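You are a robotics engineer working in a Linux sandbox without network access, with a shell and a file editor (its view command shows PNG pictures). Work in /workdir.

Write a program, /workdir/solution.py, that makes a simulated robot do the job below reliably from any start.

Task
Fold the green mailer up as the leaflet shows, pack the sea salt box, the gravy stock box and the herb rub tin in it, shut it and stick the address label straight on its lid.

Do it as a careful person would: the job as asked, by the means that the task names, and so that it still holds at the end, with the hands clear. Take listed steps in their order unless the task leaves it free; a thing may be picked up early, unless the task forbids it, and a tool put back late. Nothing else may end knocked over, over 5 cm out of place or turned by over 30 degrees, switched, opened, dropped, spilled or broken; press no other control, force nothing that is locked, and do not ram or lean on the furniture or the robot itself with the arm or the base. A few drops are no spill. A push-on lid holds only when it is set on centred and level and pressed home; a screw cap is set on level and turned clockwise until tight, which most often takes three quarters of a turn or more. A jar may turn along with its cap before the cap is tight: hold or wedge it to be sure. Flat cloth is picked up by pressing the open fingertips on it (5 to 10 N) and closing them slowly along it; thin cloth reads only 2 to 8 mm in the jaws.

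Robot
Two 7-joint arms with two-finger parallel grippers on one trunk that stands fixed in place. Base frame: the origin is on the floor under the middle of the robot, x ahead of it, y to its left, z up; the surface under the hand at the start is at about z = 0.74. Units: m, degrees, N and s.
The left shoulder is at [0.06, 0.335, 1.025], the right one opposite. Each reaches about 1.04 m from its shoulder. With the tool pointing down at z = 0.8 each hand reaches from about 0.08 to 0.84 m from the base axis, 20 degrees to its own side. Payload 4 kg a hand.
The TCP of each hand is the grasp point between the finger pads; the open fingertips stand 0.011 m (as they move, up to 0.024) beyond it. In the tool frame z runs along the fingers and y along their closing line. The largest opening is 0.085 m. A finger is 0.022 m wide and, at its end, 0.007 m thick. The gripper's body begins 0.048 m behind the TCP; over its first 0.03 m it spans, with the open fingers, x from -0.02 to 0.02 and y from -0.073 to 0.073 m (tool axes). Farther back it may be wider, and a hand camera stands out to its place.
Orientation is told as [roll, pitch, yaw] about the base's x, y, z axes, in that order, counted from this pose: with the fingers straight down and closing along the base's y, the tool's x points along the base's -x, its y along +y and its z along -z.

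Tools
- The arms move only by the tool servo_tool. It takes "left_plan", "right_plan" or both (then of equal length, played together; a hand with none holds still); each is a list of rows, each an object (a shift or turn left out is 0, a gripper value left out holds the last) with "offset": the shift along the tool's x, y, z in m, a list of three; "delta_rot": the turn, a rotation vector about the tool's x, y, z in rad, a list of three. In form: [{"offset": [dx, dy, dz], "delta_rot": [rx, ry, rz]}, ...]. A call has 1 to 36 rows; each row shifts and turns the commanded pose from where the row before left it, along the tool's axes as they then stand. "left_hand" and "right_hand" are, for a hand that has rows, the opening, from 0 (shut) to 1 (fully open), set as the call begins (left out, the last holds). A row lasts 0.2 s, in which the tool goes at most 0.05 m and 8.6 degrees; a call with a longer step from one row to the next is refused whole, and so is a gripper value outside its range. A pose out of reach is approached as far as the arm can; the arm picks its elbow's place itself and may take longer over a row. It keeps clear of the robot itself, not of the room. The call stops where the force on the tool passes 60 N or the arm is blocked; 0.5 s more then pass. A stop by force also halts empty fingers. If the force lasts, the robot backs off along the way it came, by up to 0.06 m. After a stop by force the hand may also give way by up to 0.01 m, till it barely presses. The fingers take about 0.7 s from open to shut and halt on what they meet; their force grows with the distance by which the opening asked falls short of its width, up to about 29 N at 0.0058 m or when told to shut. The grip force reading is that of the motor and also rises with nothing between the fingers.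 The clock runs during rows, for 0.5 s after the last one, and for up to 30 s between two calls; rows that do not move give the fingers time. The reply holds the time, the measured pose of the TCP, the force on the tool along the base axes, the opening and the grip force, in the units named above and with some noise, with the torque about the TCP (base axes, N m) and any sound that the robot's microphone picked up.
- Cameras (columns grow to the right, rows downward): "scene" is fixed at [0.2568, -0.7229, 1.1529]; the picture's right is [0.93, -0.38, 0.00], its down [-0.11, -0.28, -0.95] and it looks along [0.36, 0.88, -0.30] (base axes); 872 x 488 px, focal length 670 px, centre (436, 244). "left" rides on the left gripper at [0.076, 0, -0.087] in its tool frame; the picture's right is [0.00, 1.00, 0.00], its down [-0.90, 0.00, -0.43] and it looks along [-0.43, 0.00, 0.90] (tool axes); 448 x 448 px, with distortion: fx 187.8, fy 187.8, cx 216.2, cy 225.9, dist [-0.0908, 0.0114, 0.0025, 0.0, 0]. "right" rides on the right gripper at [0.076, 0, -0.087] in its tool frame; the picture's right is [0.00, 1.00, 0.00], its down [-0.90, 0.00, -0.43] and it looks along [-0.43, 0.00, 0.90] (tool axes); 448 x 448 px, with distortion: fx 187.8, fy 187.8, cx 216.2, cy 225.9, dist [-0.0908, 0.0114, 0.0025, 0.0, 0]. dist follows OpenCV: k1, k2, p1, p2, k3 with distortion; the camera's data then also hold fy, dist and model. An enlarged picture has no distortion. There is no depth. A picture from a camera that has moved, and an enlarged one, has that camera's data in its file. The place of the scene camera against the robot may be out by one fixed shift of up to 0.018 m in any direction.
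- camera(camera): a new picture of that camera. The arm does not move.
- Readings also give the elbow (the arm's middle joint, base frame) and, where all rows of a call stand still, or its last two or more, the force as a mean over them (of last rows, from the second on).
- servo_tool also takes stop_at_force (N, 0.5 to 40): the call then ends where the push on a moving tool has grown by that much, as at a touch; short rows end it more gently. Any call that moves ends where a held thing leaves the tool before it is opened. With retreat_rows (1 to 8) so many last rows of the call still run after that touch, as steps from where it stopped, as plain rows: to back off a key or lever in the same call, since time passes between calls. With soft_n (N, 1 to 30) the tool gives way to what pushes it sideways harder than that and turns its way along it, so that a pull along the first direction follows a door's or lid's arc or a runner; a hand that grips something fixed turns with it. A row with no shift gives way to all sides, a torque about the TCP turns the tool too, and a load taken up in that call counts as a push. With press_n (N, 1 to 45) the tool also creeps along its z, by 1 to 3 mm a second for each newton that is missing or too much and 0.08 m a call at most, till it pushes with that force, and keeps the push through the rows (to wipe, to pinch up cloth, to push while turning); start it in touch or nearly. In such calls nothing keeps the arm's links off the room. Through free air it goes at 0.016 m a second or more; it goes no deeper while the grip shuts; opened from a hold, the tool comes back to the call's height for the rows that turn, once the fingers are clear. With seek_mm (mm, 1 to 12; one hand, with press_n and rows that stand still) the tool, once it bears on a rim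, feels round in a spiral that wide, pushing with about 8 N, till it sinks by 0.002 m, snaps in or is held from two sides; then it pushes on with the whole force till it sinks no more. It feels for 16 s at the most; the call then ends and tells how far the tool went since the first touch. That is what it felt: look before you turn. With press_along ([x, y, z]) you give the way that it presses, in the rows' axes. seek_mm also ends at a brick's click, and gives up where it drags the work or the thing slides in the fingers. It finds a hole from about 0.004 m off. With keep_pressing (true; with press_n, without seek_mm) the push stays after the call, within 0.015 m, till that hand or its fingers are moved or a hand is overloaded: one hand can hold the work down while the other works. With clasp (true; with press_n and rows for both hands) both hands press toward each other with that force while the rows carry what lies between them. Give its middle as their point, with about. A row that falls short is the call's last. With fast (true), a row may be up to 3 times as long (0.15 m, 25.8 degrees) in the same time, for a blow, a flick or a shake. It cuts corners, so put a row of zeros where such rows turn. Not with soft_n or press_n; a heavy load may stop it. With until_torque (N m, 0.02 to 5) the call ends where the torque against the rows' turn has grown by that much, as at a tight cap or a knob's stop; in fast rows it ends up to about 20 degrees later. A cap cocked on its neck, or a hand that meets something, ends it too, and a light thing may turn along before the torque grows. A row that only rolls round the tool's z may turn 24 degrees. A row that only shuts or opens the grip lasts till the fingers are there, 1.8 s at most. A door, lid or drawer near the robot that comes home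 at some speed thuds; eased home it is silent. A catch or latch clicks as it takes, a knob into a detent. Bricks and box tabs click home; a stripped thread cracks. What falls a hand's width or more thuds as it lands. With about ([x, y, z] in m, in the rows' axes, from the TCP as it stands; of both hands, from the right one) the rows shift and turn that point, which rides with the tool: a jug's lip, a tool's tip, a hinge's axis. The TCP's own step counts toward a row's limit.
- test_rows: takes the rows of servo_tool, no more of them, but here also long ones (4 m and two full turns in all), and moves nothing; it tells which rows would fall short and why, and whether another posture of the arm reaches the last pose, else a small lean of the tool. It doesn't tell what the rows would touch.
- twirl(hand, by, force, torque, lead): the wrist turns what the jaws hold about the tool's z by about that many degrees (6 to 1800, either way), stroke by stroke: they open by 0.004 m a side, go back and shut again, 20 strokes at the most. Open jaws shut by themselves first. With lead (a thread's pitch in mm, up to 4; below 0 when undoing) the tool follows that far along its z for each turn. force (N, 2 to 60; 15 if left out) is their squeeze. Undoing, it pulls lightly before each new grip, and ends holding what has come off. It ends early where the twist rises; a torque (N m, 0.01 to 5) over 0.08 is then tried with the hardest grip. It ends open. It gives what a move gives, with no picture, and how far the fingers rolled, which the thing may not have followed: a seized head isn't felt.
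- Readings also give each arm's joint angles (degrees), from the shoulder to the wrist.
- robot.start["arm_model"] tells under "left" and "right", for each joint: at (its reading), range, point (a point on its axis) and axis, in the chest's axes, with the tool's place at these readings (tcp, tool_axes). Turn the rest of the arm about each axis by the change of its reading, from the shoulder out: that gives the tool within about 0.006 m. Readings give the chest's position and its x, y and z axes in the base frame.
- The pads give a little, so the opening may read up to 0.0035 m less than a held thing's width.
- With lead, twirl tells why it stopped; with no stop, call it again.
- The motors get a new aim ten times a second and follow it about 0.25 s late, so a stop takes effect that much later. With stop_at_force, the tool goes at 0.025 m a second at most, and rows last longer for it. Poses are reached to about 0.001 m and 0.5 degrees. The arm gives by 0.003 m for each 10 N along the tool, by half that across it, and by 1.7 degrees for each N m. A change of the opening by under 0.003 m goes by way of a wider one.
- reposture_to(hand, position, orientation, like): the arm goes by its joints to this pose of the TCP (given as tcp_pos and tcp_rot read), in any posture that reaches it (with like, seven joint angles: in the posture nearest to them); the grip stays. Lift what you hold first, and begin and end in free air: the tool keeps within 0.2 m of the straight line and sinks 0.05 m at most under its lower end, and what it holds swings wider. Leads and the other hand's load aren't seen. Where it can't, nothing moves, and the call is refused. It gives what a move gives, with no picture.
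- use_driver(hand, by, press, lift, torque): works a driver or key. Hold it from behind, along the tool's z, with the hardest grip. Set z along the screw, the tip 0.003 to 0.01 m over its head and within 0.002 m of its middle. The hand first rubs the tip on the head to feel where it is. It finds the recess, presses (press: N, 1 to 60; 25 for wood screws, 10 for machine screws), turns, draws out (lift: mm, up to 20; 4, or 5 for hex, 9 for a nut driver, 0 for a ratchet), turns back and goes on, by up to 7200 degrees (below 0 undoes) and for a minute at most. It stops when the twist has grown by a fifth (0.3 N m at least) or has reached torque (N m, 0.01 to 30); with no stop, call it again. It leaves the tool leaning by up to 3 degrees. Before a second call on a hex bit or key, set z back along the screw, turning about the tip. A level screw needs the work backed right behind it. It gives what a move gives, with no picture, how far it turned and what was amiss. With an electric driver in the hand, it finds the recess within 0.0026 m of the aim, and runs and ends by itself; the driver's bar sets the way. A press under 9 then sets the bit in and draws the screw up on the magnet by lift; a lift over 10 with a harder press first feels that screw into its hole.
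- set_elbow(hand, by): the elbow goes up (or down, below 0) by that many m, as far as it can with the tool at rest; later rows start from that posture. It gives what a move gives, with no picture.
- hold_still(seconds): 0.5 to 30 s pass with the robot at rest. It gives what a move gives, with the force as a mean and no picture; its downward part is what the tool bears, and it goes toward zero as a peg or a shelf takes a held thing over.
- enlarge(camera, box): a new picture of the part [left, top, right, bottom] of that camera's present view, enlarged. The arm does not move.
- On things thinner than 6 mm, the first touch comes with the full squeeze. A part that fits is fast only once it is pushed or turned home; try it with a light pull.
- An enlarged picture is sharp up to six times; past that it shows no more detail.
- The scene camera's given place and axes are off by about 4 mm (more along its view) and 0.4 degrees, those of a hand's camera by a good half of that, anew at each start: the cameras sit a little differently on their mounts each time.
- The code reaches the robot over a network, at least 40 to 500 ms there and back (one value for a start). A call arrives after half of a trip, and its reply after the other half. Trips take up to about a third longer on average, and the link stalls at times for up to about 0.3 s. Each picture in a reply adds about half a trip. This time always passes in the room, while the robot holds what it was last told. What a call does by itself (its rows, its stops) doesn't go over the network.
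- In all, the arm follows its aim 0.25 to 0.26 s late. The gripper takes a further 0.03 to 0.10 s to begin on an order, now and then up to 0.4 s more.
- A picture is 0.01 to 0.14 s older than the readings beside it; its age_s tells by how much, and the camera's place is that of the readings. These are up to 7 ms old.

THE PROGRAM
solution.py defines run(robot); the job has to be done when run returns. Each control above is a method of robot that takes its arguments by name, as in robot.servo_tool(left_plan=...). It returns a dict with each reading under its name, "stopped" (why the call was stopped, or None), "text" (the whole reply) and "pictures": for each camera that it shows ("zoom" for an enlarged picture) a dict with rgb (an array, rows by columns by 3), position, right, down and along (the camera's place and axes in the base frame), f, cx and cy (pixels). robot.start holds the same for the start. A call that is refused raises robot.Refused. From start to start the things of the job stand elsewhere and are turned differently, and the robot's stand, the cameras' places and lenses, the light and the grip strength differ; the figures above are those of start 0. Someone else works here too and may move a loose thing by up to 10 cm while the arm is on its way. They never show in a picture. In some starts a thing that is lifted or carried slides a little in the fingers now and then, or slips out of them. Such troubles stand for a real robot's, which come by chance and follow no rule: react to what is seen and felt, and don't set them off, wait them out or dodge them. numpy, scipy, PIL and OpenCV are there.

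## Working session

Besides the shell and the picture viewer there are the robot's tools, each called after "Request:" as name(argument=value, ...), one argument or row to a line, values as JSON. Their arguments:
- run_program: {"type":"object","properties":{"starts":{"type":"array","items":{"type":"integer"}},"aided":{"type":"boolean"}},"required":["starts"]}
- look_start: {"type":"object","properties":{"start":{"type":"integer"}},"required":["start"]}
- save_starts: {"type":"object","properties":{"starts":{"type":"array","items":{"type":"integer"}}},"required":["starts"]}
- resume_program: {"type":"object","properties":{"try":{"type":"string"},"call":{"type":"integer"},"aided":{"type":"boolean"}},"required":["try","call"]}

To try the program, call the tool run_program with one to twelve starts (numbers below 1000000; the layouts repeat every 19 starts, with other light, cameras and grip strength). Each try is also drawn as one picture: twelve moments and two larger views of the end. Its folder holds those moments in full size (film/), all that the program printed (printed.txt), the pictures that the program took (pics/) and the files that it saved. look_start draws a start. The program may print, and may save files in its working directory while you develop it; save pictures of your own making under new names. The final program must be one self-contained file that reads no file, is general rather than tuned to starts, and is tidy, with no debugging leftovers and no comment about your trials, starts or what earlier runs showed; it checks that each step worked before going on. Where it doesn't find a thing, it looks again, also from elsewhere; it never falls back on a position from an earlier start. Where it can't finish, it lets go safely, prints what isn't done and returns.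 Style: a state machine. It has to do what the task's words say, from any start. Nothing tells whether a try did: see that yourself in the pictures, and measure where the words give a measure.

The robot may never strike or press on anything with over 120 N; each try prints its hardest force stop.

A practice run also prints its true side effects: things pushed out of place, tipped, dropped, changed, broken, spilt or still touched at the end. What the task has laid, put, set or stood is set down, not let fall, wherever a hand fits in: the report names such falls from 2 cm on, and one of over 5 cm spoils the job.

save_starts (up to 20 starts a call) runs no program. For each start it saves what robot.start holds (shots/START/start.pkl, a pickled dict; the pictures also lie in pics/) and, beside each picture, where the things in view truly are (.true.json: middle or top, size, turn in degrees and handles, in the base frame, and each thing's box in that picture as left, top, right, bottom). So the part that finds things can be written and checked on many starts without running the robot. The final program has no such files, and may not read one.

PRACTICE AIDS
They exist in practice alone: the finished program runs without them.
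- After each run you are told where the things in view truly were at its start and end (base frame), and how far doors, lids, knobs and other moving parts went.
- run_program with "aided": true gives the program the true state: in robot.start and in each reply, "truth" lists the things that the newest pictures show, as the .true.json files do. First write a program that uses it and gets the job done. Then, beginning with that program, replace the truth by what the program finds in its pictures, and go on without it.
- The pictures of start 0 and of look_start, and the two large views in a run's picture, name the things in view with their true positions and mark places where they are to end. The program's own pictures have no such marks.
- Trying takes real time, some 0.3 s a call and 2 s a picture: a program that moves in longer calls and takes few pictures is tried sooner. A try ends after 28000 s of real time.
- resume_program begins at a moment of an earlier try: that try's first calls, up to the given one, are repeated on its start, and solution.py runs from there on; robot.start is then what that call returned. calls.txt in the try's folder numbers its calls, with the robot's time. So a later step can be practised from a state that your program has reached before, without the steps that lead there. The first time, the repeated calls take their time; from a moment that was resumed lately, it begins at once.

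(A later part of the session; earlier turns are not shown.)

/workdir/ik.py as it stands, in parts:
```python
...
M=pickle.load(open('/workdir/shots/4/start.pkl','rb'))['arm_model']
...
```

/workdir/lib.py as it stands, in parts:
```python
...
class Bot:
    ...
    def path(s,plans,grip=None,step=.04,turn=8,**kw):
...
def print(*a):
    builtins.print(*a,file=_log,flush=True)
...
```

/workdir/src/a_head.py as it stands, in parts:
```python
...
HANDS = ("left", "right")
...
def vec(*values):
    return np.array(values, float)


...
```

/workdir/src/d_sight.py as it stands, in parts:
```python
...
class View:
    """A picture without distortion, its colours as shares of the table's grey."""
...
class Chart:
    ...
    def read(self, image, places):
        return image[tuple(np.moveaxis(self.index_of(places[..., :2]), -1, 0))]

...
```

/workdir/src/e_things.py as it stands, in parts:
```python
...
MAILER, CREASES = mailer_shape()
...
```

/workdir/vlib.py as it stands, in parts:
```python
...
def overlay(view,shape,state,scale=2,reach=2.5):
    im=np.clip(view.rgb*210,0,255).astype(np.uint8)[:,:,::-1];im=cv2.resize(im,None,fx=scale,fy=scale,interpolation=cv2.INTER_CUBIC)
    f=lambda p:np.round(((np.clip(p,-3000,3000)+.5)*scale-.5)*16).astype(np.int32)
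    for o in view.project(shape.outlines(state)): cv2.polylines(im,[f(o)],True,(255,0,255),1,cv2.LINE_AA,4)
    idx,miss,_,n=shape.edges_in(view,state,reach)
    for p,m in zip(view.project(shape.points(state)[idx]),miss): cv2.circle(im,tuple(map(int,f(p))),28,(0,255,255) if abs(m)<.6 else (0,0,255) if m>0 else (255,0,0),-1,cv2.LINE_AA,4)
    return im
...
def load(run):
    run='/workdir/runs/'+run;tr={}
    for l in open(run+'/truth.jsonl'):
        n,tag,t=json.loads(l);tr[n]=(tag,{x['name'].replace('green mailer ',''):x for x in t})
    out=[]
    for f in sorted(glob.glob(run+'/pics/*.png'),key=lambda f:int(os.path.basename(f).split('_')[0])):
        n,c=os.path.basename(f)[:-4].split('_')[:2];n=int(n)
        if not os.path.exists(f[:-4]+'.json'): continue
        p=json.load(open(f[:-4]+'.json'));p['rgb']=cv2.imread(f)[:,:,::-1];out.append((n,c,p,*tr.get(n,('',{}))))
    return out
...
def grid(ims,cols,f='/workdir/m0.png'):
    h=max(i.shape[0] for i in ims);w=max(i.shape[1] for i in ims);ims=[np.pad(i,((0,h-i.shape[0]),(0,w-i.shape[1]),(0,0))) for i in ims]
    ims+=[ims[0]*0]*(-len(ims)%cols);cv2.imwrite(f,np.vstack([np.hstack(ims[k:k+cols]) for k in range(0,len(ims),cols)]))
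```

```bash
cd /workdir; awk '/== fold the right ears/,0' runs/063_start13/log.txt | cut -c1-260 | head -40; echo; awk '/== fold the right ears/,0' runs/063_start18/log.txt | cut -c1-260
```

```text
== fold the right ears in #108 t184 real312
   pushed #111 r[51,39,16] F[0,-2,-1] o0
   folded #113 r[190,16,66] F[0,0,0] o0
   pushed #115 r[55,-41,16] F[1,0,0] o0
   folded #117 r[190,-22,67] F[-1,1,0] o0
  loc #120 s0.70 n1 e[1,0],-0.5 moved[-1,1] F86/? B76/? rfe-36/-36 rbe85/86
TROUBLE the crease of the right front ear stands at -36 degrees
   at #121 l[-208,0,7] F[1,-1,26] o80 [-12,42,21,123,-55,45,-11] r[191,-24,67] F[-1,1,0] o0 [-32,61,-58,131,34,1,142] box[0,-1,2] y1 t0 B~75 F~86 lbe=-21 lfe=-30 rbe=86 rfe=-36
  loc #133 s0.87 n1 e[0,1],-0.4 moved[0,-1]
== fold the right ears in #133 t232 real389
  loc #141 s0.66 n5 e[1,2],-0.5 moved[1,0]
   pushed #144 r[55,-39,16] F[0,-1,0] o0
   folded #146 r[189,-20,68] F[0,-1,-1] o0
  loc #149 s0.71 n1 e[1,-1],-0.5 moved[1,-1] F85/? rfe-37/-38
TROUBLE the crease of the right front ear stands at -37 degrees
   at #150 l[-209,-1,7] F[2,-3,23] o79 [-13,42,20,123,-54,45,-12] r[188,-20,68] F[0,-1,-1] o0 [-32,63,-61,130,60,4,116] box[-1,-1,2] y1 t0 B~76 F~85 lbe=-21 lfe=-30 rbe=86 rfe=-38
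  loc #162 s0.84 n1 e[1,0],-0.3 moved[-1,-1]

== fold the right ears in #88 t151 real275
   pushed #91 r[51,40,15] F[0,-1,1] o0
   folded #93 r[189,17,64] F[0,0,0] o0
   pushed #95 r[55,-42,15] F[0,1,0] o0
   folded #97 r[188,-22,64] F[0,0,0] o0
  loc #100 s0.68 n1 e[0,0],0.2 moved[-1,0] F74/? B72/? rfe89/87 rbe83/84
== fold the left ears in #100 t180 real325
  loc #107 s0.79 n1 e[-1,0],0.3 moved[0,0]
   holding #110 l[-239,-19,122] F[0,-1,0] o80 r[50,-58,46] F[3,-1,12] o3
  loc #113 s0.85 n1 e[0,0],0.1 moved[1,0] F90/90
   pushed #116 l[-54,40,18] F[-3,-1,4] o0
   folded #118 l[-191,17,67] F[0,0,-1] o0
   pushed #120 l[-56,-40,17] F[0,0,0] o0
   folded #122 l[-190,-21,67] F[0,0,0] o0
  loc #125 s0.68 n1 e[0,1],0.1 moved[0,0] F115/90! B70/70 lfe85/88 lbe81/83
== raise the left side #125 t226 real409
   back #127 l[-114,55,149] F[-1,1,1] o0
  loc #131 s0.87 n1 e[0,0],0.0 moved[1,0] B85/84 lfe81/87
   pushed 0.0040 #134 l[-263,-12,0] F[-6,0,4] o25 r[49,-58,45] F[2,-1,12] o3
   handed #135 l[-259,-14,11] F[-6,0,1] o25 r[49,-58,45] F[3,-2,14] o3
   raised #136 l[-87,-14,132] F[-1,0,0] o25
   creased #137 l[-65,-13,57] F[6,0,9] o25
   released #138 l[-228,-14,127] F[0,0,0] o28
  loc #141 s0.75 n1 e[0,0],-0.0 moved[0,0] lfe81/87 lo49/? lt49/33! li17/41!
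== lock the left side #141 t257 real488
   up #143 l[-80,-2,78] F[-1,0,-1] o55
   0.056 #144 l[-76,-2,67] F[-1,0,0] o55
   0.05 #145 l[-79,-2,54] F[0,0,2] o45
   0.044 #146 l[-84,-2,45] F[1,1,0] o34
   >> 147 stopped in row 4 (left hand): the held thing left the tool; the commanded pose is now the measured one
   0.028 #149 l[-89,-4,28] F[1,1,1] o27
   squeezed #150 l[-94,-4,27] F[-1,0,0] o9
   rock0 #151 l[-94,-4,27] F[4,1,-1] o9
   rock-9 #152 l[-95,-3,30] F[-2,1,2] o13
   rock10 #153 l[-93,-4,27] F[6,1,-2] o15
   rock-10 #154 l[-95,-3,29] F[-6,2,2] o13
   rock12 #155 l[-93,-4,27] F[6,-1,-5] o17
   rock-12 #156 l[-94,-2,30] F[-7,1,4] o13
   done #158 l[-99,-4,100] F[1,0,1] o30
  loc #162 s0.65 n4 e[1,2],-0.3 moved[2,1] lfe90/87 lbe90/? lo81/? lt84/35! li102/71!
TROUBLE the crease of the left wall stands at 81 degrees
   at #163 l[-247,-23,103] F[0,0,0] o33 [63,31,72,128,-44,51,-144] r[51,-59,44] F[1,0,9] o3 [41,32,-5,116,5,32,-139] box[2,-1,2] y0 t0 B=82 F=90 lbe~83 lfe=87 rbe=84 rfe=87 lo~51 lt=35 li=71
  loc #175 s0.70 n1 e[0,3],0.1 moved[3,-1] lo73/51!
== lock the left side #175 t308 real587
  loc #182 s0.75 n1 e[0,0],0.0 moved[3,0]
   holding #185 l[-250,-21,105] F[0,0,1] o52 r[53,-59,46] F[4,-3,18] o3
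  loc #188 s0.84 n1 e[0,0],-0.3 moved[0,0] F89/90
   up #190 l[-84,-4,79] F[-1,1,0] o55
   0.056 #191 l[-80,-4,68] F[-1,0,-1] o55
   0.05 #192 l[-82,-4,56] F[-1,1,0] o46
   0.044 #193 l[-85,-4,46] F[1,-1,1] o36
   0.028 #194 l[-88,-4,30] F[2,1,3] o26
   squeezed #195 l[-94,-4,28] F[3,0,0] o10
   rock0 #196 l[-95,-4,28] F[6,-1,2] o10
   rock-9 #197 l[-96,-3,29] F[-3,0,1] o10
   rock10 #198 l[-95,-4,28] F[8,2,0] o17
   rock-10 #199 l[-96,-3,29] F[-8,1,3] o11
   rock12 #200 l[-95,-4,28] F[5,1,0] o19
   rock-12 #201 l[-96,-2,29] F[-12,3,3] o13
   done #203 l[-99,-3,100] F[0,-1,-1] o29
  loc #207 s0.85 n1 e[0,0],-0.3 moved[-1,1] lfe90/87 lbe90/? lo52/? lt25/35 li83/73
TROUBLE the crease of the left wall stands at 52 degrees
   at #208 l[-247,-21,102] F[0,0,1] o33 [64,32,73,128,-45,52,-143] r[53,-58,46] F[2,0,13] o3 [51,31,8,117,-8,32,-125] box[0,0,2] y0 t0 B=81 F=90 lbe~83 lfe=87 rbe=84 rfe=87 lo~52 lt=35 li=73
  loc #220 s0.74 n1 e[-1,2],0.0 moved[0,0] lt27/35 li83/73!
```

```bash
cd /workdir; awk '/== fold the right ears/,0' runs/063_start5/log.txt | cut -c1-230; python3 -c "
from ik import *
print(M['left']['range'],M['right']['range'])"
```

```text
== fold the right ears in #120 t182 real322
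   pushed #123 r[50,41,16] F[-1,-1,0] o0
   folded #125 r[189,17,66] F[-1,0,0] o0
   pushed #127 r[56,-38,15] F[-1,1,0] o0
   folded #129 r[188,-20,65] F[0,0,-1] o0
  loc #132 s0.78 n1 e[0,-1],-0.3 moved[-2,1] F75/? B80/? rfe88/87 rbe85/87 rw-7/0
== fold the left ears in #132 t213 real376
  loc #139 s0.85 n1 e[0,0],-0.3 moved[-1,0]
   holding #142 l[-239,-20,123] F[0,1,0] o82 r[51,-58,47] F[4,-1,14] o3
  loc #145 s0.83 n1 e[0,0],-0.5 moved[0,0] F90/90
   pushed #148 l[-54,41,19] F[-3,-2,2] o0
   folded #150 l[-190,19,67] F[1,0,1] o0
   pushed #152 l[-54,-39,17] F[0,1,-1] o0
   folded #154 l[-190,-21,66] F[0,0,0] o0
  loc #157 s0.71 n1 e[0,0],-0.1 moved[2,-1] F119/90! B72/72 lfe85/86 lbe83/83 rfe93/87
== raise the left side #157 t259 real460
   back #159 l[-115,54,149] F[-1,1,1] o0
  loc #163 s0.79 n1 e[-1,1],0.0 moved[0,1] B91/91 L7/1 lfe80/86
   pushed 0.0040 #166 l[-263,-12,0] F[-4,1,1] o25 r[50,-58,45] F[2,-3,13] o3
   pushed 0.0049 #167 l[-263,-12,0] F[-6,2,1] o25 r[50,-58,45] F[3,-1,11] o3
   handed #168 l[-256,-15,11] F[0,0,1] o25 r[51,-58,45] F[4,-2,10] o3
   pushed 0.0040 #170 l[-263,-12,0] F[-3,1,3] o25 r[51,-58,45] F[3,-2,11] o3
   pushed 0.0068 #171 l[-263,-12,0] F[-8,2,1] o25 r[51,-58,45] F[3,-2,12] o3
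   handed #172 l[-257,-13,10] F[-7,1,2] o25 r[51,-58,45] F[3,-1,9] o3
   raised #173 l[-88,-13,132] F[-1,0,0] o25
   creased #174 l[-66,-12,56] F[4,0,10] o25
   released #175 l[-228,-13,126] F[0,1,0] o28
  loc #178 s0.67 n1 e[0,2],-0.4 moved[-1,1] L10/1 lo51/? lt45/51 li16/23
== lock the left side #178 t304 real568
   up #180 l[-82,-1,77] F[-2,0,-1] o55
   0.056 #181 l[-76,-1,67] F[-1,0,0] o55
   0.05 #182 l[-80,0,55] F[0,0,1] o45
   0.044 #183 l[-84,-1,45] F[1,-1,1] o38
   0.028 #184 l[-88,-1,28] F[1,1,1] o26
   squeezed #185 l[-91,-1,29] F[3,0,5] o18
   rock0 #186 l[-92,-1,29] F[-2,-2,3] o16
   >> 187 heard: click, click
   rock-9 #187 l[-95,0,28] F[-6,0,4] o14
   done #189 l[-94,-3,100] F[0,0,0] o30
  loc #193 s0.69 n1 e[-1,-1],-0.6 moved[2,1] lfe90/90 lbe90/? lo91/? lt76/80 li103/99
== raise the right side #193 t326 real618
  loc #200 s0.71 n1 e[1,-1],-0.3 moved[-1,0]
   holding #203 l[-52,-57,46] F[-3,-3,18] o3 r[238,-20,111] F[-1,0,0] o33
  loc #206 s0.71 n1 e[1,0],-0.1 moved[-1,2] F90/90 lt74/80
   pushed 0.0040 #209 l[-51,-59,46] F[-2,-2,18] o3 r[263,-12,0] F[6,2,3] o25
   handed #210 l[-51,-59,46] F[-2,-2,16] o3 r[258,-15,11] F[3,0,1] o25
   raised #211 r[86,-14,132] F[2,0,1] o25
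   creased #212 r[66,-15,56] F[-3,0,4] o25
   released #213 r[227,-14,127] F[1,0,0] o28
  loc #216 s0.74 n1 e[1,-1],0.6 moved[0,0] lfe84/90 lt73/80 ro60/? rt53/51 ri15/23
== lock the right side #216 t374 real739
   up #219 r[80,-2,77] F[0,0,0] o55
   0.056 #220 r[76,-2,66] F[0,1,0] o55
   0.05 #221 r[79,-1,55] F[0,0,0] o45
   0.044 #222 r[83,-1,45] F[0,0,2] o33
   0.028 #223 r[89,-2,28] F[-3,-1,0] o27
   squeezed #224 r[90,-3,29] F[-1,-1,3] o19
   rock0 #225 r[94,-2,30] F[4,-2,4] o9
   >> 226 heard: click, click
   rock-9 #226 r[95,-1,29] F[3,0,2] o14
   done #228 r[93,-3,100] F[0,1,0] o30
  loc #232 s0.66 n1 e[1,0],-0.1 moved[-1,0] lt71/80 rfe90/90 rbe90/? ro92/? rt75/? ri103/?
== pack the sea salt box #232 t400 real815
  saw sea s #239 ('[405,519,740]', 82, 'box', '[-402,-18]') ('e', '[0,-1]', np.float64(-0.3)) False
  saw sea s #243 ('[405,518,740]', 82, 'box', '[-402,-18]') ('e', '[0,-2]', np.float64(-0.3)) False
   gripped #246 l[-402,-18,7] F[-1,1,0] o46
  loc #251 s0.65 n8 e[0,-1],0.5 moved[0,-1] lt71/80 rw-6/0 rt72/81 ri103/98
   down #255 l[-17,4,15] F[1,0,0] o46
   pushed #259 l[-22,4,16] F[0,0,0] o0
  loc #265 s0.72 n1 e[0,0],0.4 moved[-1,0] lt71/80 rw-6/0 rt70/82! ri103/98
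  saw sea s #265 ('[442,168,743]', 3, 'box', '[-50,2]') ('e', '[0,0]', np.float64(-0.1)) False
== pack the herb rub tin #266 t446 real879
  saw herb  #271 ('[538,443,740]', 0, 'box', '[-320,110]') ('e', '[0,-1]', np.float64(-37.0)) False
  saw herb  #275 ('[538,443,740]', 0, 'box', '[-320,110]') ('e', '[0,-1]', np.float64(-37.0)) False
   gripped #278 l[-321,110,7] F[0,0,0] o52
  loc #283 s0.69 n1 e[0,-1],0.5 moved[0,0] lbe107/90! lt73/80 li105/99 rw-7/0 ri103/98
   down #286 l[17,22,10] F[0,-1,0] o52
   pushed #290 l[19,22,16] F[-1,-1,1] o0
  loc #296 s0.71 n1 e[0,0],0.4 moved[-1,0] lt73/80 li105/99 rt74/82 ri103/98
  saw herb  #296 ('[467,67,743]', 0, 'box', '[52,23]') ('e', '[0,-1]', np.float64(50.0)) False
== pack the gravy stock box #297 t483 real920
  saw gravy #302 ('[643,409,740]', 120, 'box', '[-282,213]') ('e', '[1,-1]', np.float64(-0.5)) False
  saw gravy #306 ('[643,409,740]', 120, 'box', '[-282,213]') ('e', '[1,-1]', np.float64(-0.3)) False
   gripped #309 l[-295,207,8] F[1,0,0] o40
  loc #314 s0.71 n1 e[0,-1],0.6 moved[0,0] lt73/80 li105/99 rw-8/0 rt65/82! ri103/98
   down #317 l[2,-12,16] F[0,-1,1] o40
  loc #324 s0.71 n1 e[0,0],0.4 moved[-1,0] lt73/80 li105/99 rw-8/0 rt76/82 ri109/98!
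  saw gravy #324 ('[467,116,743]', 3, 'box', '[4,25]') ('e', '[24,1]', np.float64(0.1)) False
== fold the lid's flaps #325 t513 real955
   rim held #328 l[-277,-29,134] F[0,0,1] o85 r[85,-15,84] F[0,-1,15] o0
  loc #331 s0.75 n1 e[0,-2],0.2 moved[0,0] rfe85/90 rbe84/90 rt72/86!
   tuck taken #334 l[-61,69,222] F[0,1,1] o3 r[83,-14,83] F[-1,-1,14] o0
   >> 335 the left upper arm leant on something, up to 65 N | hardest press of base, trunk or arm so far: 64 N | stops so far: 1 | stopped in row 16 (left hand): the arm was blocked (upper arm on something outside); the commanded 
TROUBLE the arm was stopped: stopped in row 16 (left hand): the arm was blocked (upper arm on something outside); the commanded pose is now the measured one
   at #336 l[-68,35,176] F[2,-1,0] o3 [-63,126,-110,104,-132,-63,175] r[81,-13,84] F[0,1,3] o0 [-16,56,-54,114,-8,10,85] box[-8,3,1] y1 t0 B~86 F=90 L=4 T=113 lbe~90 lfe~90 rbe=90 rfe=90 lo~90 lt=80 li~99 ro=90 rt=89 ri=90 lw=-6
   >> 338 the left upper arm leant on something, up to 39 N | hardest press of base, trunk or arm so far: 64 N | stops so far: 1
   >> 339 the left upper arm leant on something, up to 31 N | hardest press of base, trunk or arm so far: 64 N | stops so far: 1
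   >> 340 the left upper arm leant on something, up to 35 N | hardest press of base, trunk or arm so far: 64 N | stops so far: 1
   >> 341 the left upper arm leant on something, up to 29 N | hardest press of base, trunk or arm so far: 64 N | stops so far: 1
   >> 342 the left upper arm leant on something, up to 28 N | hardest press of base, trunk or arm so far: 64 N | stops so far: 1
   >> 343 the left upper arm leant on something, up to 13 N | hardest press of base, trunk or arm so far: 64 N | stops so far: 1
   >> 344 left hand out of reach, approached as far as the arm can: row 2 (row 2: joint 2, 7 at its end (1 is at the shoulder); short by 0.024 m and 1.0 degrees) | hardest press of base, trunk or arm so far: 64 N | stops so far: 1
== fold the lid's flaps #344 t545 real1010
   >> 345 hardest press of base, trunk or arm so far: 64 N | stops so far: 1
   >> 346 hardest press of base, trunk or arm so far: 64 N | stops so far: 1
   >> 347 hardest press of base, trunk or arm so far: 64 N | stops so far: 1
   >> 348 hardest press of base, trunk or arm so far: 64 N | stops so far: 1
   >> 349 hardest press of base, trunk or arm so far: 64 N | stops so far: 1
   rim held #349 l[-150,34,179] F[1,0,0] o18 r[88,-14,72] F[5,0,15] o0
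  loc #352 s0.54 n8 e[0,-1],-0.3 moved[-13,7] L3/1 T64/? lw-2/-2 lt88/80 rfe81/90 rw1/0 rt79/89 ri98/90
TROUBLE the mailer has moved
   at #353 l[-137,30,179] F[1,0,0] o18 [-67,126,-118,98,-135,-78,175] r[99,-24,72] F[5,-1,15] o0 [-17,58,-54,115,-3,10,81] box[-1,0,1] y0 t0 B=86 F=90 T~66 lbe~90 lfe~90 rbe~90 rfe=90 lo~90 lt=80 li~99 ro=90 rt=89 ri=90
   >> 355 hardest press of base, trunk or arm so far: 64 N | stops so far: 1
   >> 356 hardest press of base, trunk or arm so far: 64 N | stops so far: 1
   >> 357 hardest press of base, trunk or arm so far: 64 N | stops so far: 1
   >> 358 hardest press of base, trunk or arm so far: 64 N | stops so far: 1
   >> 359 hardest press of base, trunk or arm so far: 64 N | stops so far: 1
   >> 360 hardest press of base, trunk or arm so far: 64 N | stops so far: 1
   >> 361 hardest press of base, trunk or arm so far: 64 N | stops so far: 1
   >> 362 hardest press of base, trunk or arm so far: 64 N | stops so far: 1
  loc #365 s0.68 n1 e[0,0],0.8 moved[-1,0] lbe100/90! lt88/80 rt61/89! ri98/90
[[-175.0, 175.0], [-126.0, 126.0], [-175.0, 175.0], [2.0, 145.0], [-175.0, 175.0], [-117.0, 117.0], [-175.0, 175.0]] [[-175.0, 175.0], [-126.0, 126.0], [-175.0, 175.0], [2.0, 145.0], [-175.0, 175.0], [-117.0, 117.0], [-175.0, 175.0]]
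```

```bash
cd /workdir; for s in 5 18 13 1; do echo S$s; awk '/== stand the front/,/== fold the right ears/' runs/063_start$s/log.txt | cut -c1-200 | head -12; done; head -5 runs/063_start5/calls.txt | cut -c1-300
```

```text
S5
== stand the front wall up #90 t133 real236
  loc #98 s0.76 n1 e[0,-1],-0.4 moved[0,0]
   dwelt #102 r[54,-11,31] F[3,-8,16] o0
   set #104 l[-208,-1,7] F[1,-2,24] o80 r[55,-121,84] F[0,0,0] o0
  loc #107 s0.71 n1 e[1,-1],-0.5 moved[-2,4] F103/85! lfe-20/-17 rfe-18/-17
== stand the back wall up #107 t154 real271
   dwelt #115 r[19,12,26] F[5,2,22] o0
   set #117 l[-207,-2,7] F[0,-3,26] o79 r[39,193,74] F[0,1,0] o0
  loc #120 s0.55 n8 e[0,-2],0.4 moved[-1,-1] B103/90! lbe-26/-31 rbe-2/-31!
== fold the right ears in #120 t182 real322
S18
== stand the front wall up #61 t101 real188
  loc #68 s0.67 n1 e[1,0],0.1 moved[0,-1]
   dwelt #72 r[54,-12,29] F[2,-5,17] o0
   set #74 l[-208,0,7] F[0,-1,23] o77 r[54,-123,81] F[0,0,-1] o0
  loc #77 s0.71 n1 e[1,-1],-0.7 moved[0,4] F84/85 lfe-14/-18 rfe-15/-18
== stand the back wall up #77 t124 real226
   dwelt #83 r[18,14,33] F[4,6,18] o0
   set #85 l[-208,-2,7] F[0,-2,24] o77 r[38,190,71] F[0,-1,-1] o0
  loc #88 s0.58 n8 e[0,-1],0.2 moved[-1,-1] B92/83 T-9/0 lbe-8/-15 rbe-18/-15 rw-20/1!
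== fold the right ears in #88 t151 real275
S13
== stand the front wall up #77 t125 real213
  loc #86 s0.68 n1 e[1,0],-0.3 moved[0,-1]
   dwelt #91 r[54,-9,25] F[2,-4,12] o0
   set #93 l[-208,1,7] F[1,0,25] o79 r[55,-122,82] F[-1,1,0] o0
  loc #96 s0.75 n1 e[1,0],-0.5 moved[0,3] F90/90 lfe-30/-30 rfe-30/-30
== stand the back wall up #96 t153 real258
   dwelt #103 r[19,13,31] F[5,2,21] o0
   set #105 l[-208,0,7] F[1,-2,25] o79 r[39,191,74] F[0,0,0] o0
  loc #108 s0.66 n1 e[0,-1],0.3 moved[0,-2] B106/87! lbe-23/-21 rbe-1/-21!
== fold the right ears in #108 t184 real312
S1
== stand the front wall up #80 t138 real230
  loc #88 s0.68 n1 e[-1,-1],-0.1 moved[-1,1]
   dwelt #93 r[55,-9,23] F[1,-3,12] o0
   set #95 l[-208,2,7] F[1,-2,24] o78 r[53,-123,83] F[1,-1,1] o0
  loc #98 s0.70 n1 e[0,0],-0.4 moved[-1,4] F89/90 lfe-31/-32 rfe-31/-32
== stand the back wall up #98 t167 real278
   dwelt #106 r[20,8,24] F[4,0,20] o0
   set #108 l[-207,0,7] F[1,-3,24] o78 r[41,189,74] F[0,0,1] o0
  loc #111 s0.76 n1 e[0,-1],0.4 moved[0,-1] B91/93 lbe-29/-35 rbe-20/-35!
== fold the right ears in #111 t198 real335
1 4.1 s reposture_to
2 8.6 s reposture_to
3 9.4 s servo_tool
4 9.4 s camera
5 9.6 s camera
```

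```bash
cd /workdir; cat >> vlib.py <<'E'
import types
_m=sys.modules['devpick']=types.ModuleType('devpick')
for _c in (Frame,Table,Chart): setattr(_m,_c.__name__,_c)
SHORT={'back wall':'B','front wall':'F','lid':'L','tuck flap':'T','left back ear':'lbe','left front ear':'lfe','right back ear':'rbe','right front ear':'rfe','left outer wall':'lo','left wall top':'lt','left inner wall':'li','right outer wall':'ro','right wall top':'rt','right inner wall':'ri','left lid wing':'lw','right lid wing':'rw'}
TRUE={'back':'back wall','front':'front wall','tuck':'tuck flap','lid':'lid'}
for h in HANDS: TRUE.update({h+' wall':h+' outer wall',h+' top':h+' wall top',h+' inner':h+' inner wall',h+' wing':h+' lid wing',h+' front ear':h+' front ear',h+' back ear':h+' back ear'})
def cases(run):
    """-> [(dump, views, truth)] for each locate"""
    D=load(run);f=open(f'/workdir/runs/{run}/locates.pkl','rb');out=[]
    while 1:
        try: d=pickle.load(f)
        except EOFError: break
        pics=[];
        for x in [x for x in D if x[0]<=d['n'] and x[1]!='zoom'][::-1]:
            if x[0]!=d['n']-len(pics): break
            pics.append(x)
        T={}
        for x in pics[::-1]: T.update(x[4])
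        out.append((d,pics[::-1][-3:],T))
    return out
def views_of(d,pics): return [View(c,p,d['mounts'][c]) for n,c,p,_,_ in pics]
def true_state(d,T):
    m=T['green mailer'];return vec(*m['centre'][:2],d['z'],m['yaw'],*[T[TRUE[c]]['now'] if TRUE[c] in T else d['folds'][c] for c in CREASES])
E
cat > /tmp/v1.py <<'E'
exec(open('/workdir/vlib.py').read())
ims=[]
for run,n in (('063_start5',120),('063_start5',157)):
    d,pics,T=[c for c in cases(run) if c[0]['n']==n][0]
    V=views_of(d,pics);s=true_state(d,T)
    ims+=[overlay(v,MAILER,s,1.2)[:610,:610] if v.camera!='scene' else overlay(v,MAILER,s,1.2)[:,200:900] for v in V]
grid(ims,3)
E
python3 /tmp/v1.py
```

```text
Traceback (most recent call last):
  File "/tmp/v1.py", line 5, in <module>
    V=views_of(d,pics);s=true_state(d,T)
                         ~~~~~~~~~~^^^^^
  File "<string>", line 48, in true_state
KeyError: 'green mailer'
```

View /workdir/m0.png

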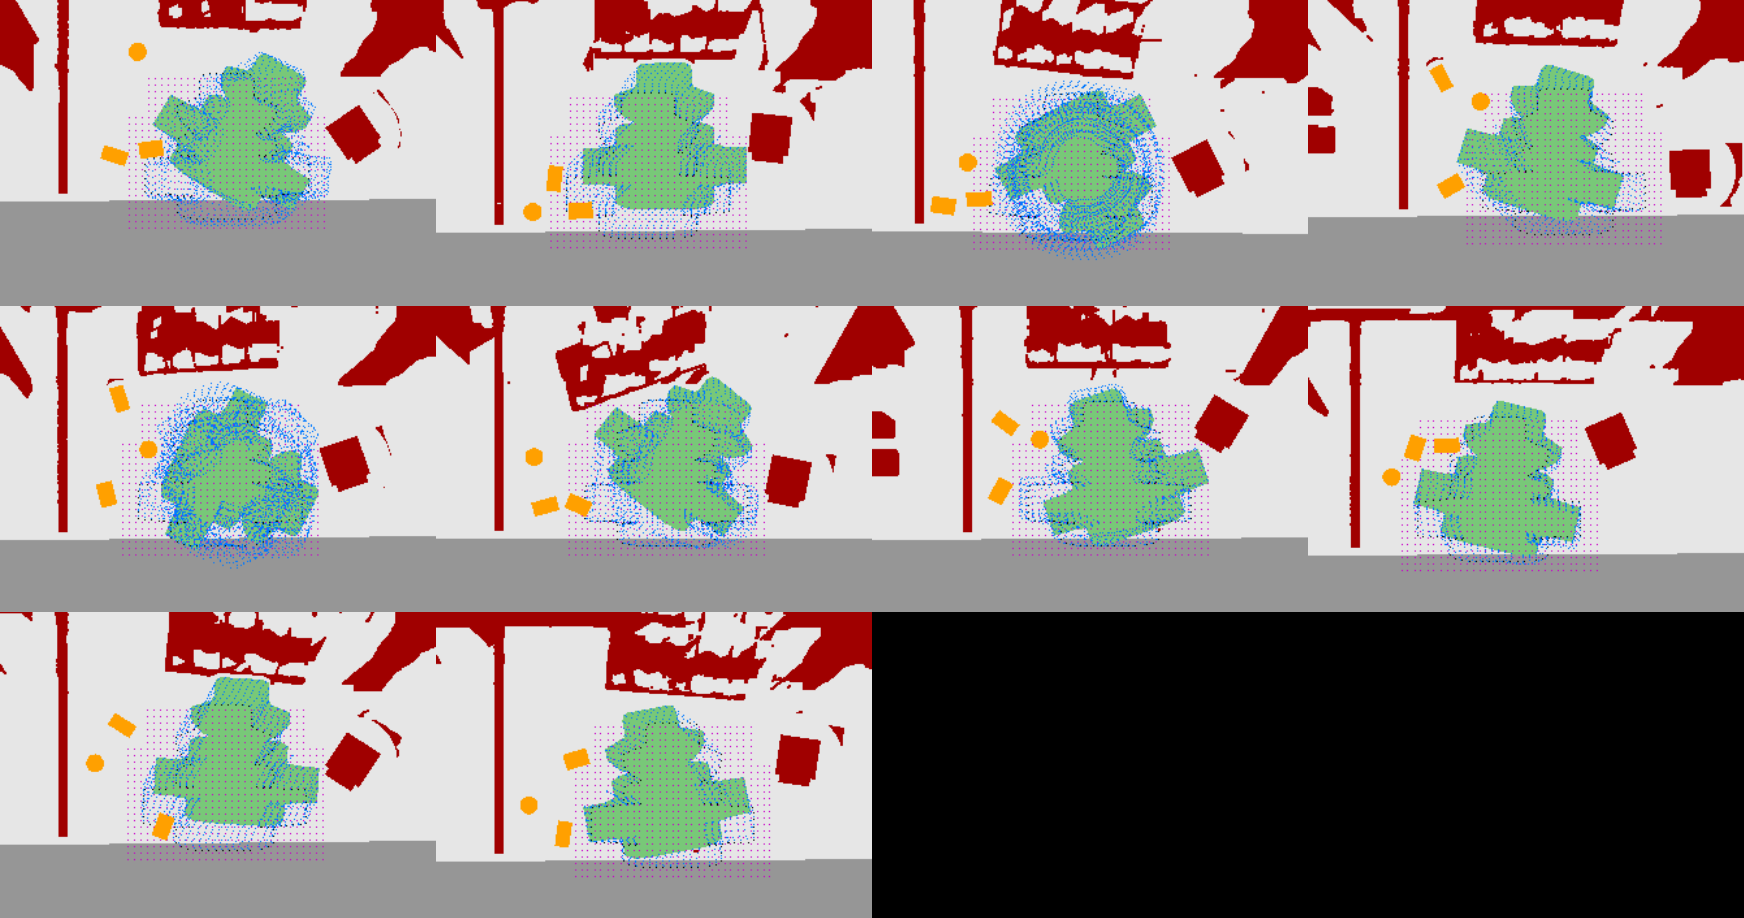

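```bash
cd /workdir; ls runs/063_start5/pics | head -30 | tr '\n' ' '; ls runs/063_start5/pics | wc -l; ls runs/063_start5/pics | tail -5; ls runs/063_start5; python3 - <<'E'
exec(open('/workdir/vlib.py').read())
D=load('063_start5');print([(d[0],d[1][0],len(d[4])) for d in D][:60])
E
```

```text
000_left.json 000_left.png 000_right.json 000_right.png 000_scene.json 000_scene.png 005_left.json 005_left.png 006_right.json 006_right.png 007_scene.json 007_scene.png 009_left.json 009_left.png 010_right.json 010_right.png 021_left.json 021_left.png 022_scene.json 022_scene.png 025_left.json 025_left.png 026_scene.json 026_scene.png 040_left.json 040_left.png 041_right.json 041_right.png 042_scene.json 042_scene.png 242
392_left.png
393_right.json
393_right.png
394_scene.json
394_scene.png
calls.txt
film
film.png
locates.pkl
log.txt
pics
printed.txt
solution.py
state_0.pkl
state_107.pkl
state_120.pkl
state_132.pkl
state_14.pkl
state_157.pkl
state_178.pkl
state_193.pkl
state_216.pkl
state_232.pkl
state_266.pkl
state_297.pkl
state_325.pkl
state_344.pkl
state_58.pkl
state_74.pkl
state_90.pkl
truth.jsonl
[(0, 's', 16), (0, 'l', 16), (0, 'r', 16), (5, 'l', 16), (6, 'r', 16), (7, 's', 16), (9, 'l', 16), (10, 'r', 16), (21, 'l', 16), (22, 's', 16), (25, 'l', 16), (26, 's', 16), (40, 'l', 16), (41, 'r', 16), (42, 's', 16), (51, 'l', 16), (52, 'r', 16), (53, 's', 16), (57, 'l', 16), (58, 'r', 16), (59, 's', 16), (68, 'l', 16), (69, 'r', 16), (70, 's', 16), (76, 'l', 16), (77, 'r', 16), (78, 's', 16), (87, 'l', 16), (88, 'r', 16), (89, 's', 16), (95, 'l', 16), (96, 'r', 16), (97, 's', 16), (105, 'l', 16), (106, 'r', 16), (107, 's', 16), (113, 'l', 16), (114, 'r', 16), (115, 's', 16), (123, 'l', 16), (124, 'r', 16), (125, 's', 16), (138, 'l', 16), (139, 'r', 16), (140, 's', 16), (152,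 'l', 16), (153, 'r', 16), (154, 's', 16), (160, 'l', 16), (161, 'r', 16), (162, 's', 16), (166, 'l', 16), (167, 'r', 16), (168, 's', 16), (179, 'l', 16), (180, 'r', 16), (181, 's', 16), (185, 'l', 16), (186, 'r', 16), (187, 's', 16)]
```

```bash
cd /workdir; grep -nE "camera|enlarge" runs/063_start5/calls.txt | cut -d: -f2 | awk '{printf "%s ",$1}' | cut -c1-400; echo; grep -cE "camera|enlarge" runs/063_start5/calls.txt; ls runs/063_start5/pics/*.png | wc -l; tail -3 runs/063_start5/calls.txt; tail -1 runs/063_start5/truth.jsonl | cut -c1-60; cat runs/063_start5/pics/021_left.json | tr -d ' \n'
```

```text
4 5 6 8 9 17 18 21 22 33 34 35 42 43 44 47 48 49 56 57 58 63 64 65 72 73 74 80 81 82 88 89 90 96 97 98 105 106 107 118 119 120 130 131 132 137 138 139 143 144 145 155 156 157 161 162 163 176 177 178 191 192 193 198 199 200 204 205 206 214 215 216 230 231 232 238 239 242 243 249 250 251 263 264 265 270 271 274 275 281 282 283 294 295 296 301 302 305 306 312 313 314 322 323 324 329 330 331 336 337 3

118
121
363 574.1 s camera
364 574.2 s camera
365 574.4 s camera
[365, "fold the lid's flaps", [{"name": "green mailer", "cen
{"position":[0.4179,0.4993,0.9575],"right":[0.9975,0.0699,-0.0008],"down":[0.0633,-0.899,0.4334],"along":[0.0297,-0.4323,-0.9013],"f":187.8,"cx":216.2,"cy":225.9,"fy":187.8,"dist":[-0.0908,0.0114,0.0025,0.0,0],"model":"radial","age_s":0.044}
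```

```bash
cd /workdir; python3 - <<'E'
s=open('vlib.py').read()
s=s.replace("""    out=[]
    for f in sorted(glob.glob(run+'/pics/*.png'),key=lambda f:int(os.path.basename(f).split('_')[0])):
        n,c=os.path.basename(f)[:-4].split('_')[:2];n=int(n)
""","""    out=[];calls=[int(l.split()[0]) for l in open(run+'/calls.txt') if l.split()[-1] in('camera','enlarge')]
    fs=sorted(glob.glob(run+'/pics/*.png'),key=lambda f:int(os.path.basename(f).split('_')[0]))
    calls=([0]*3+calls)[-len(fs):]
    for f,n in zip(fs,calls):
        c=os.path.basename(f)[:-4].split('_')[1]
""")
open('vlib.py','w').write(s)
E
python3 /tmp/v1.py
```

```text
(no output)
```

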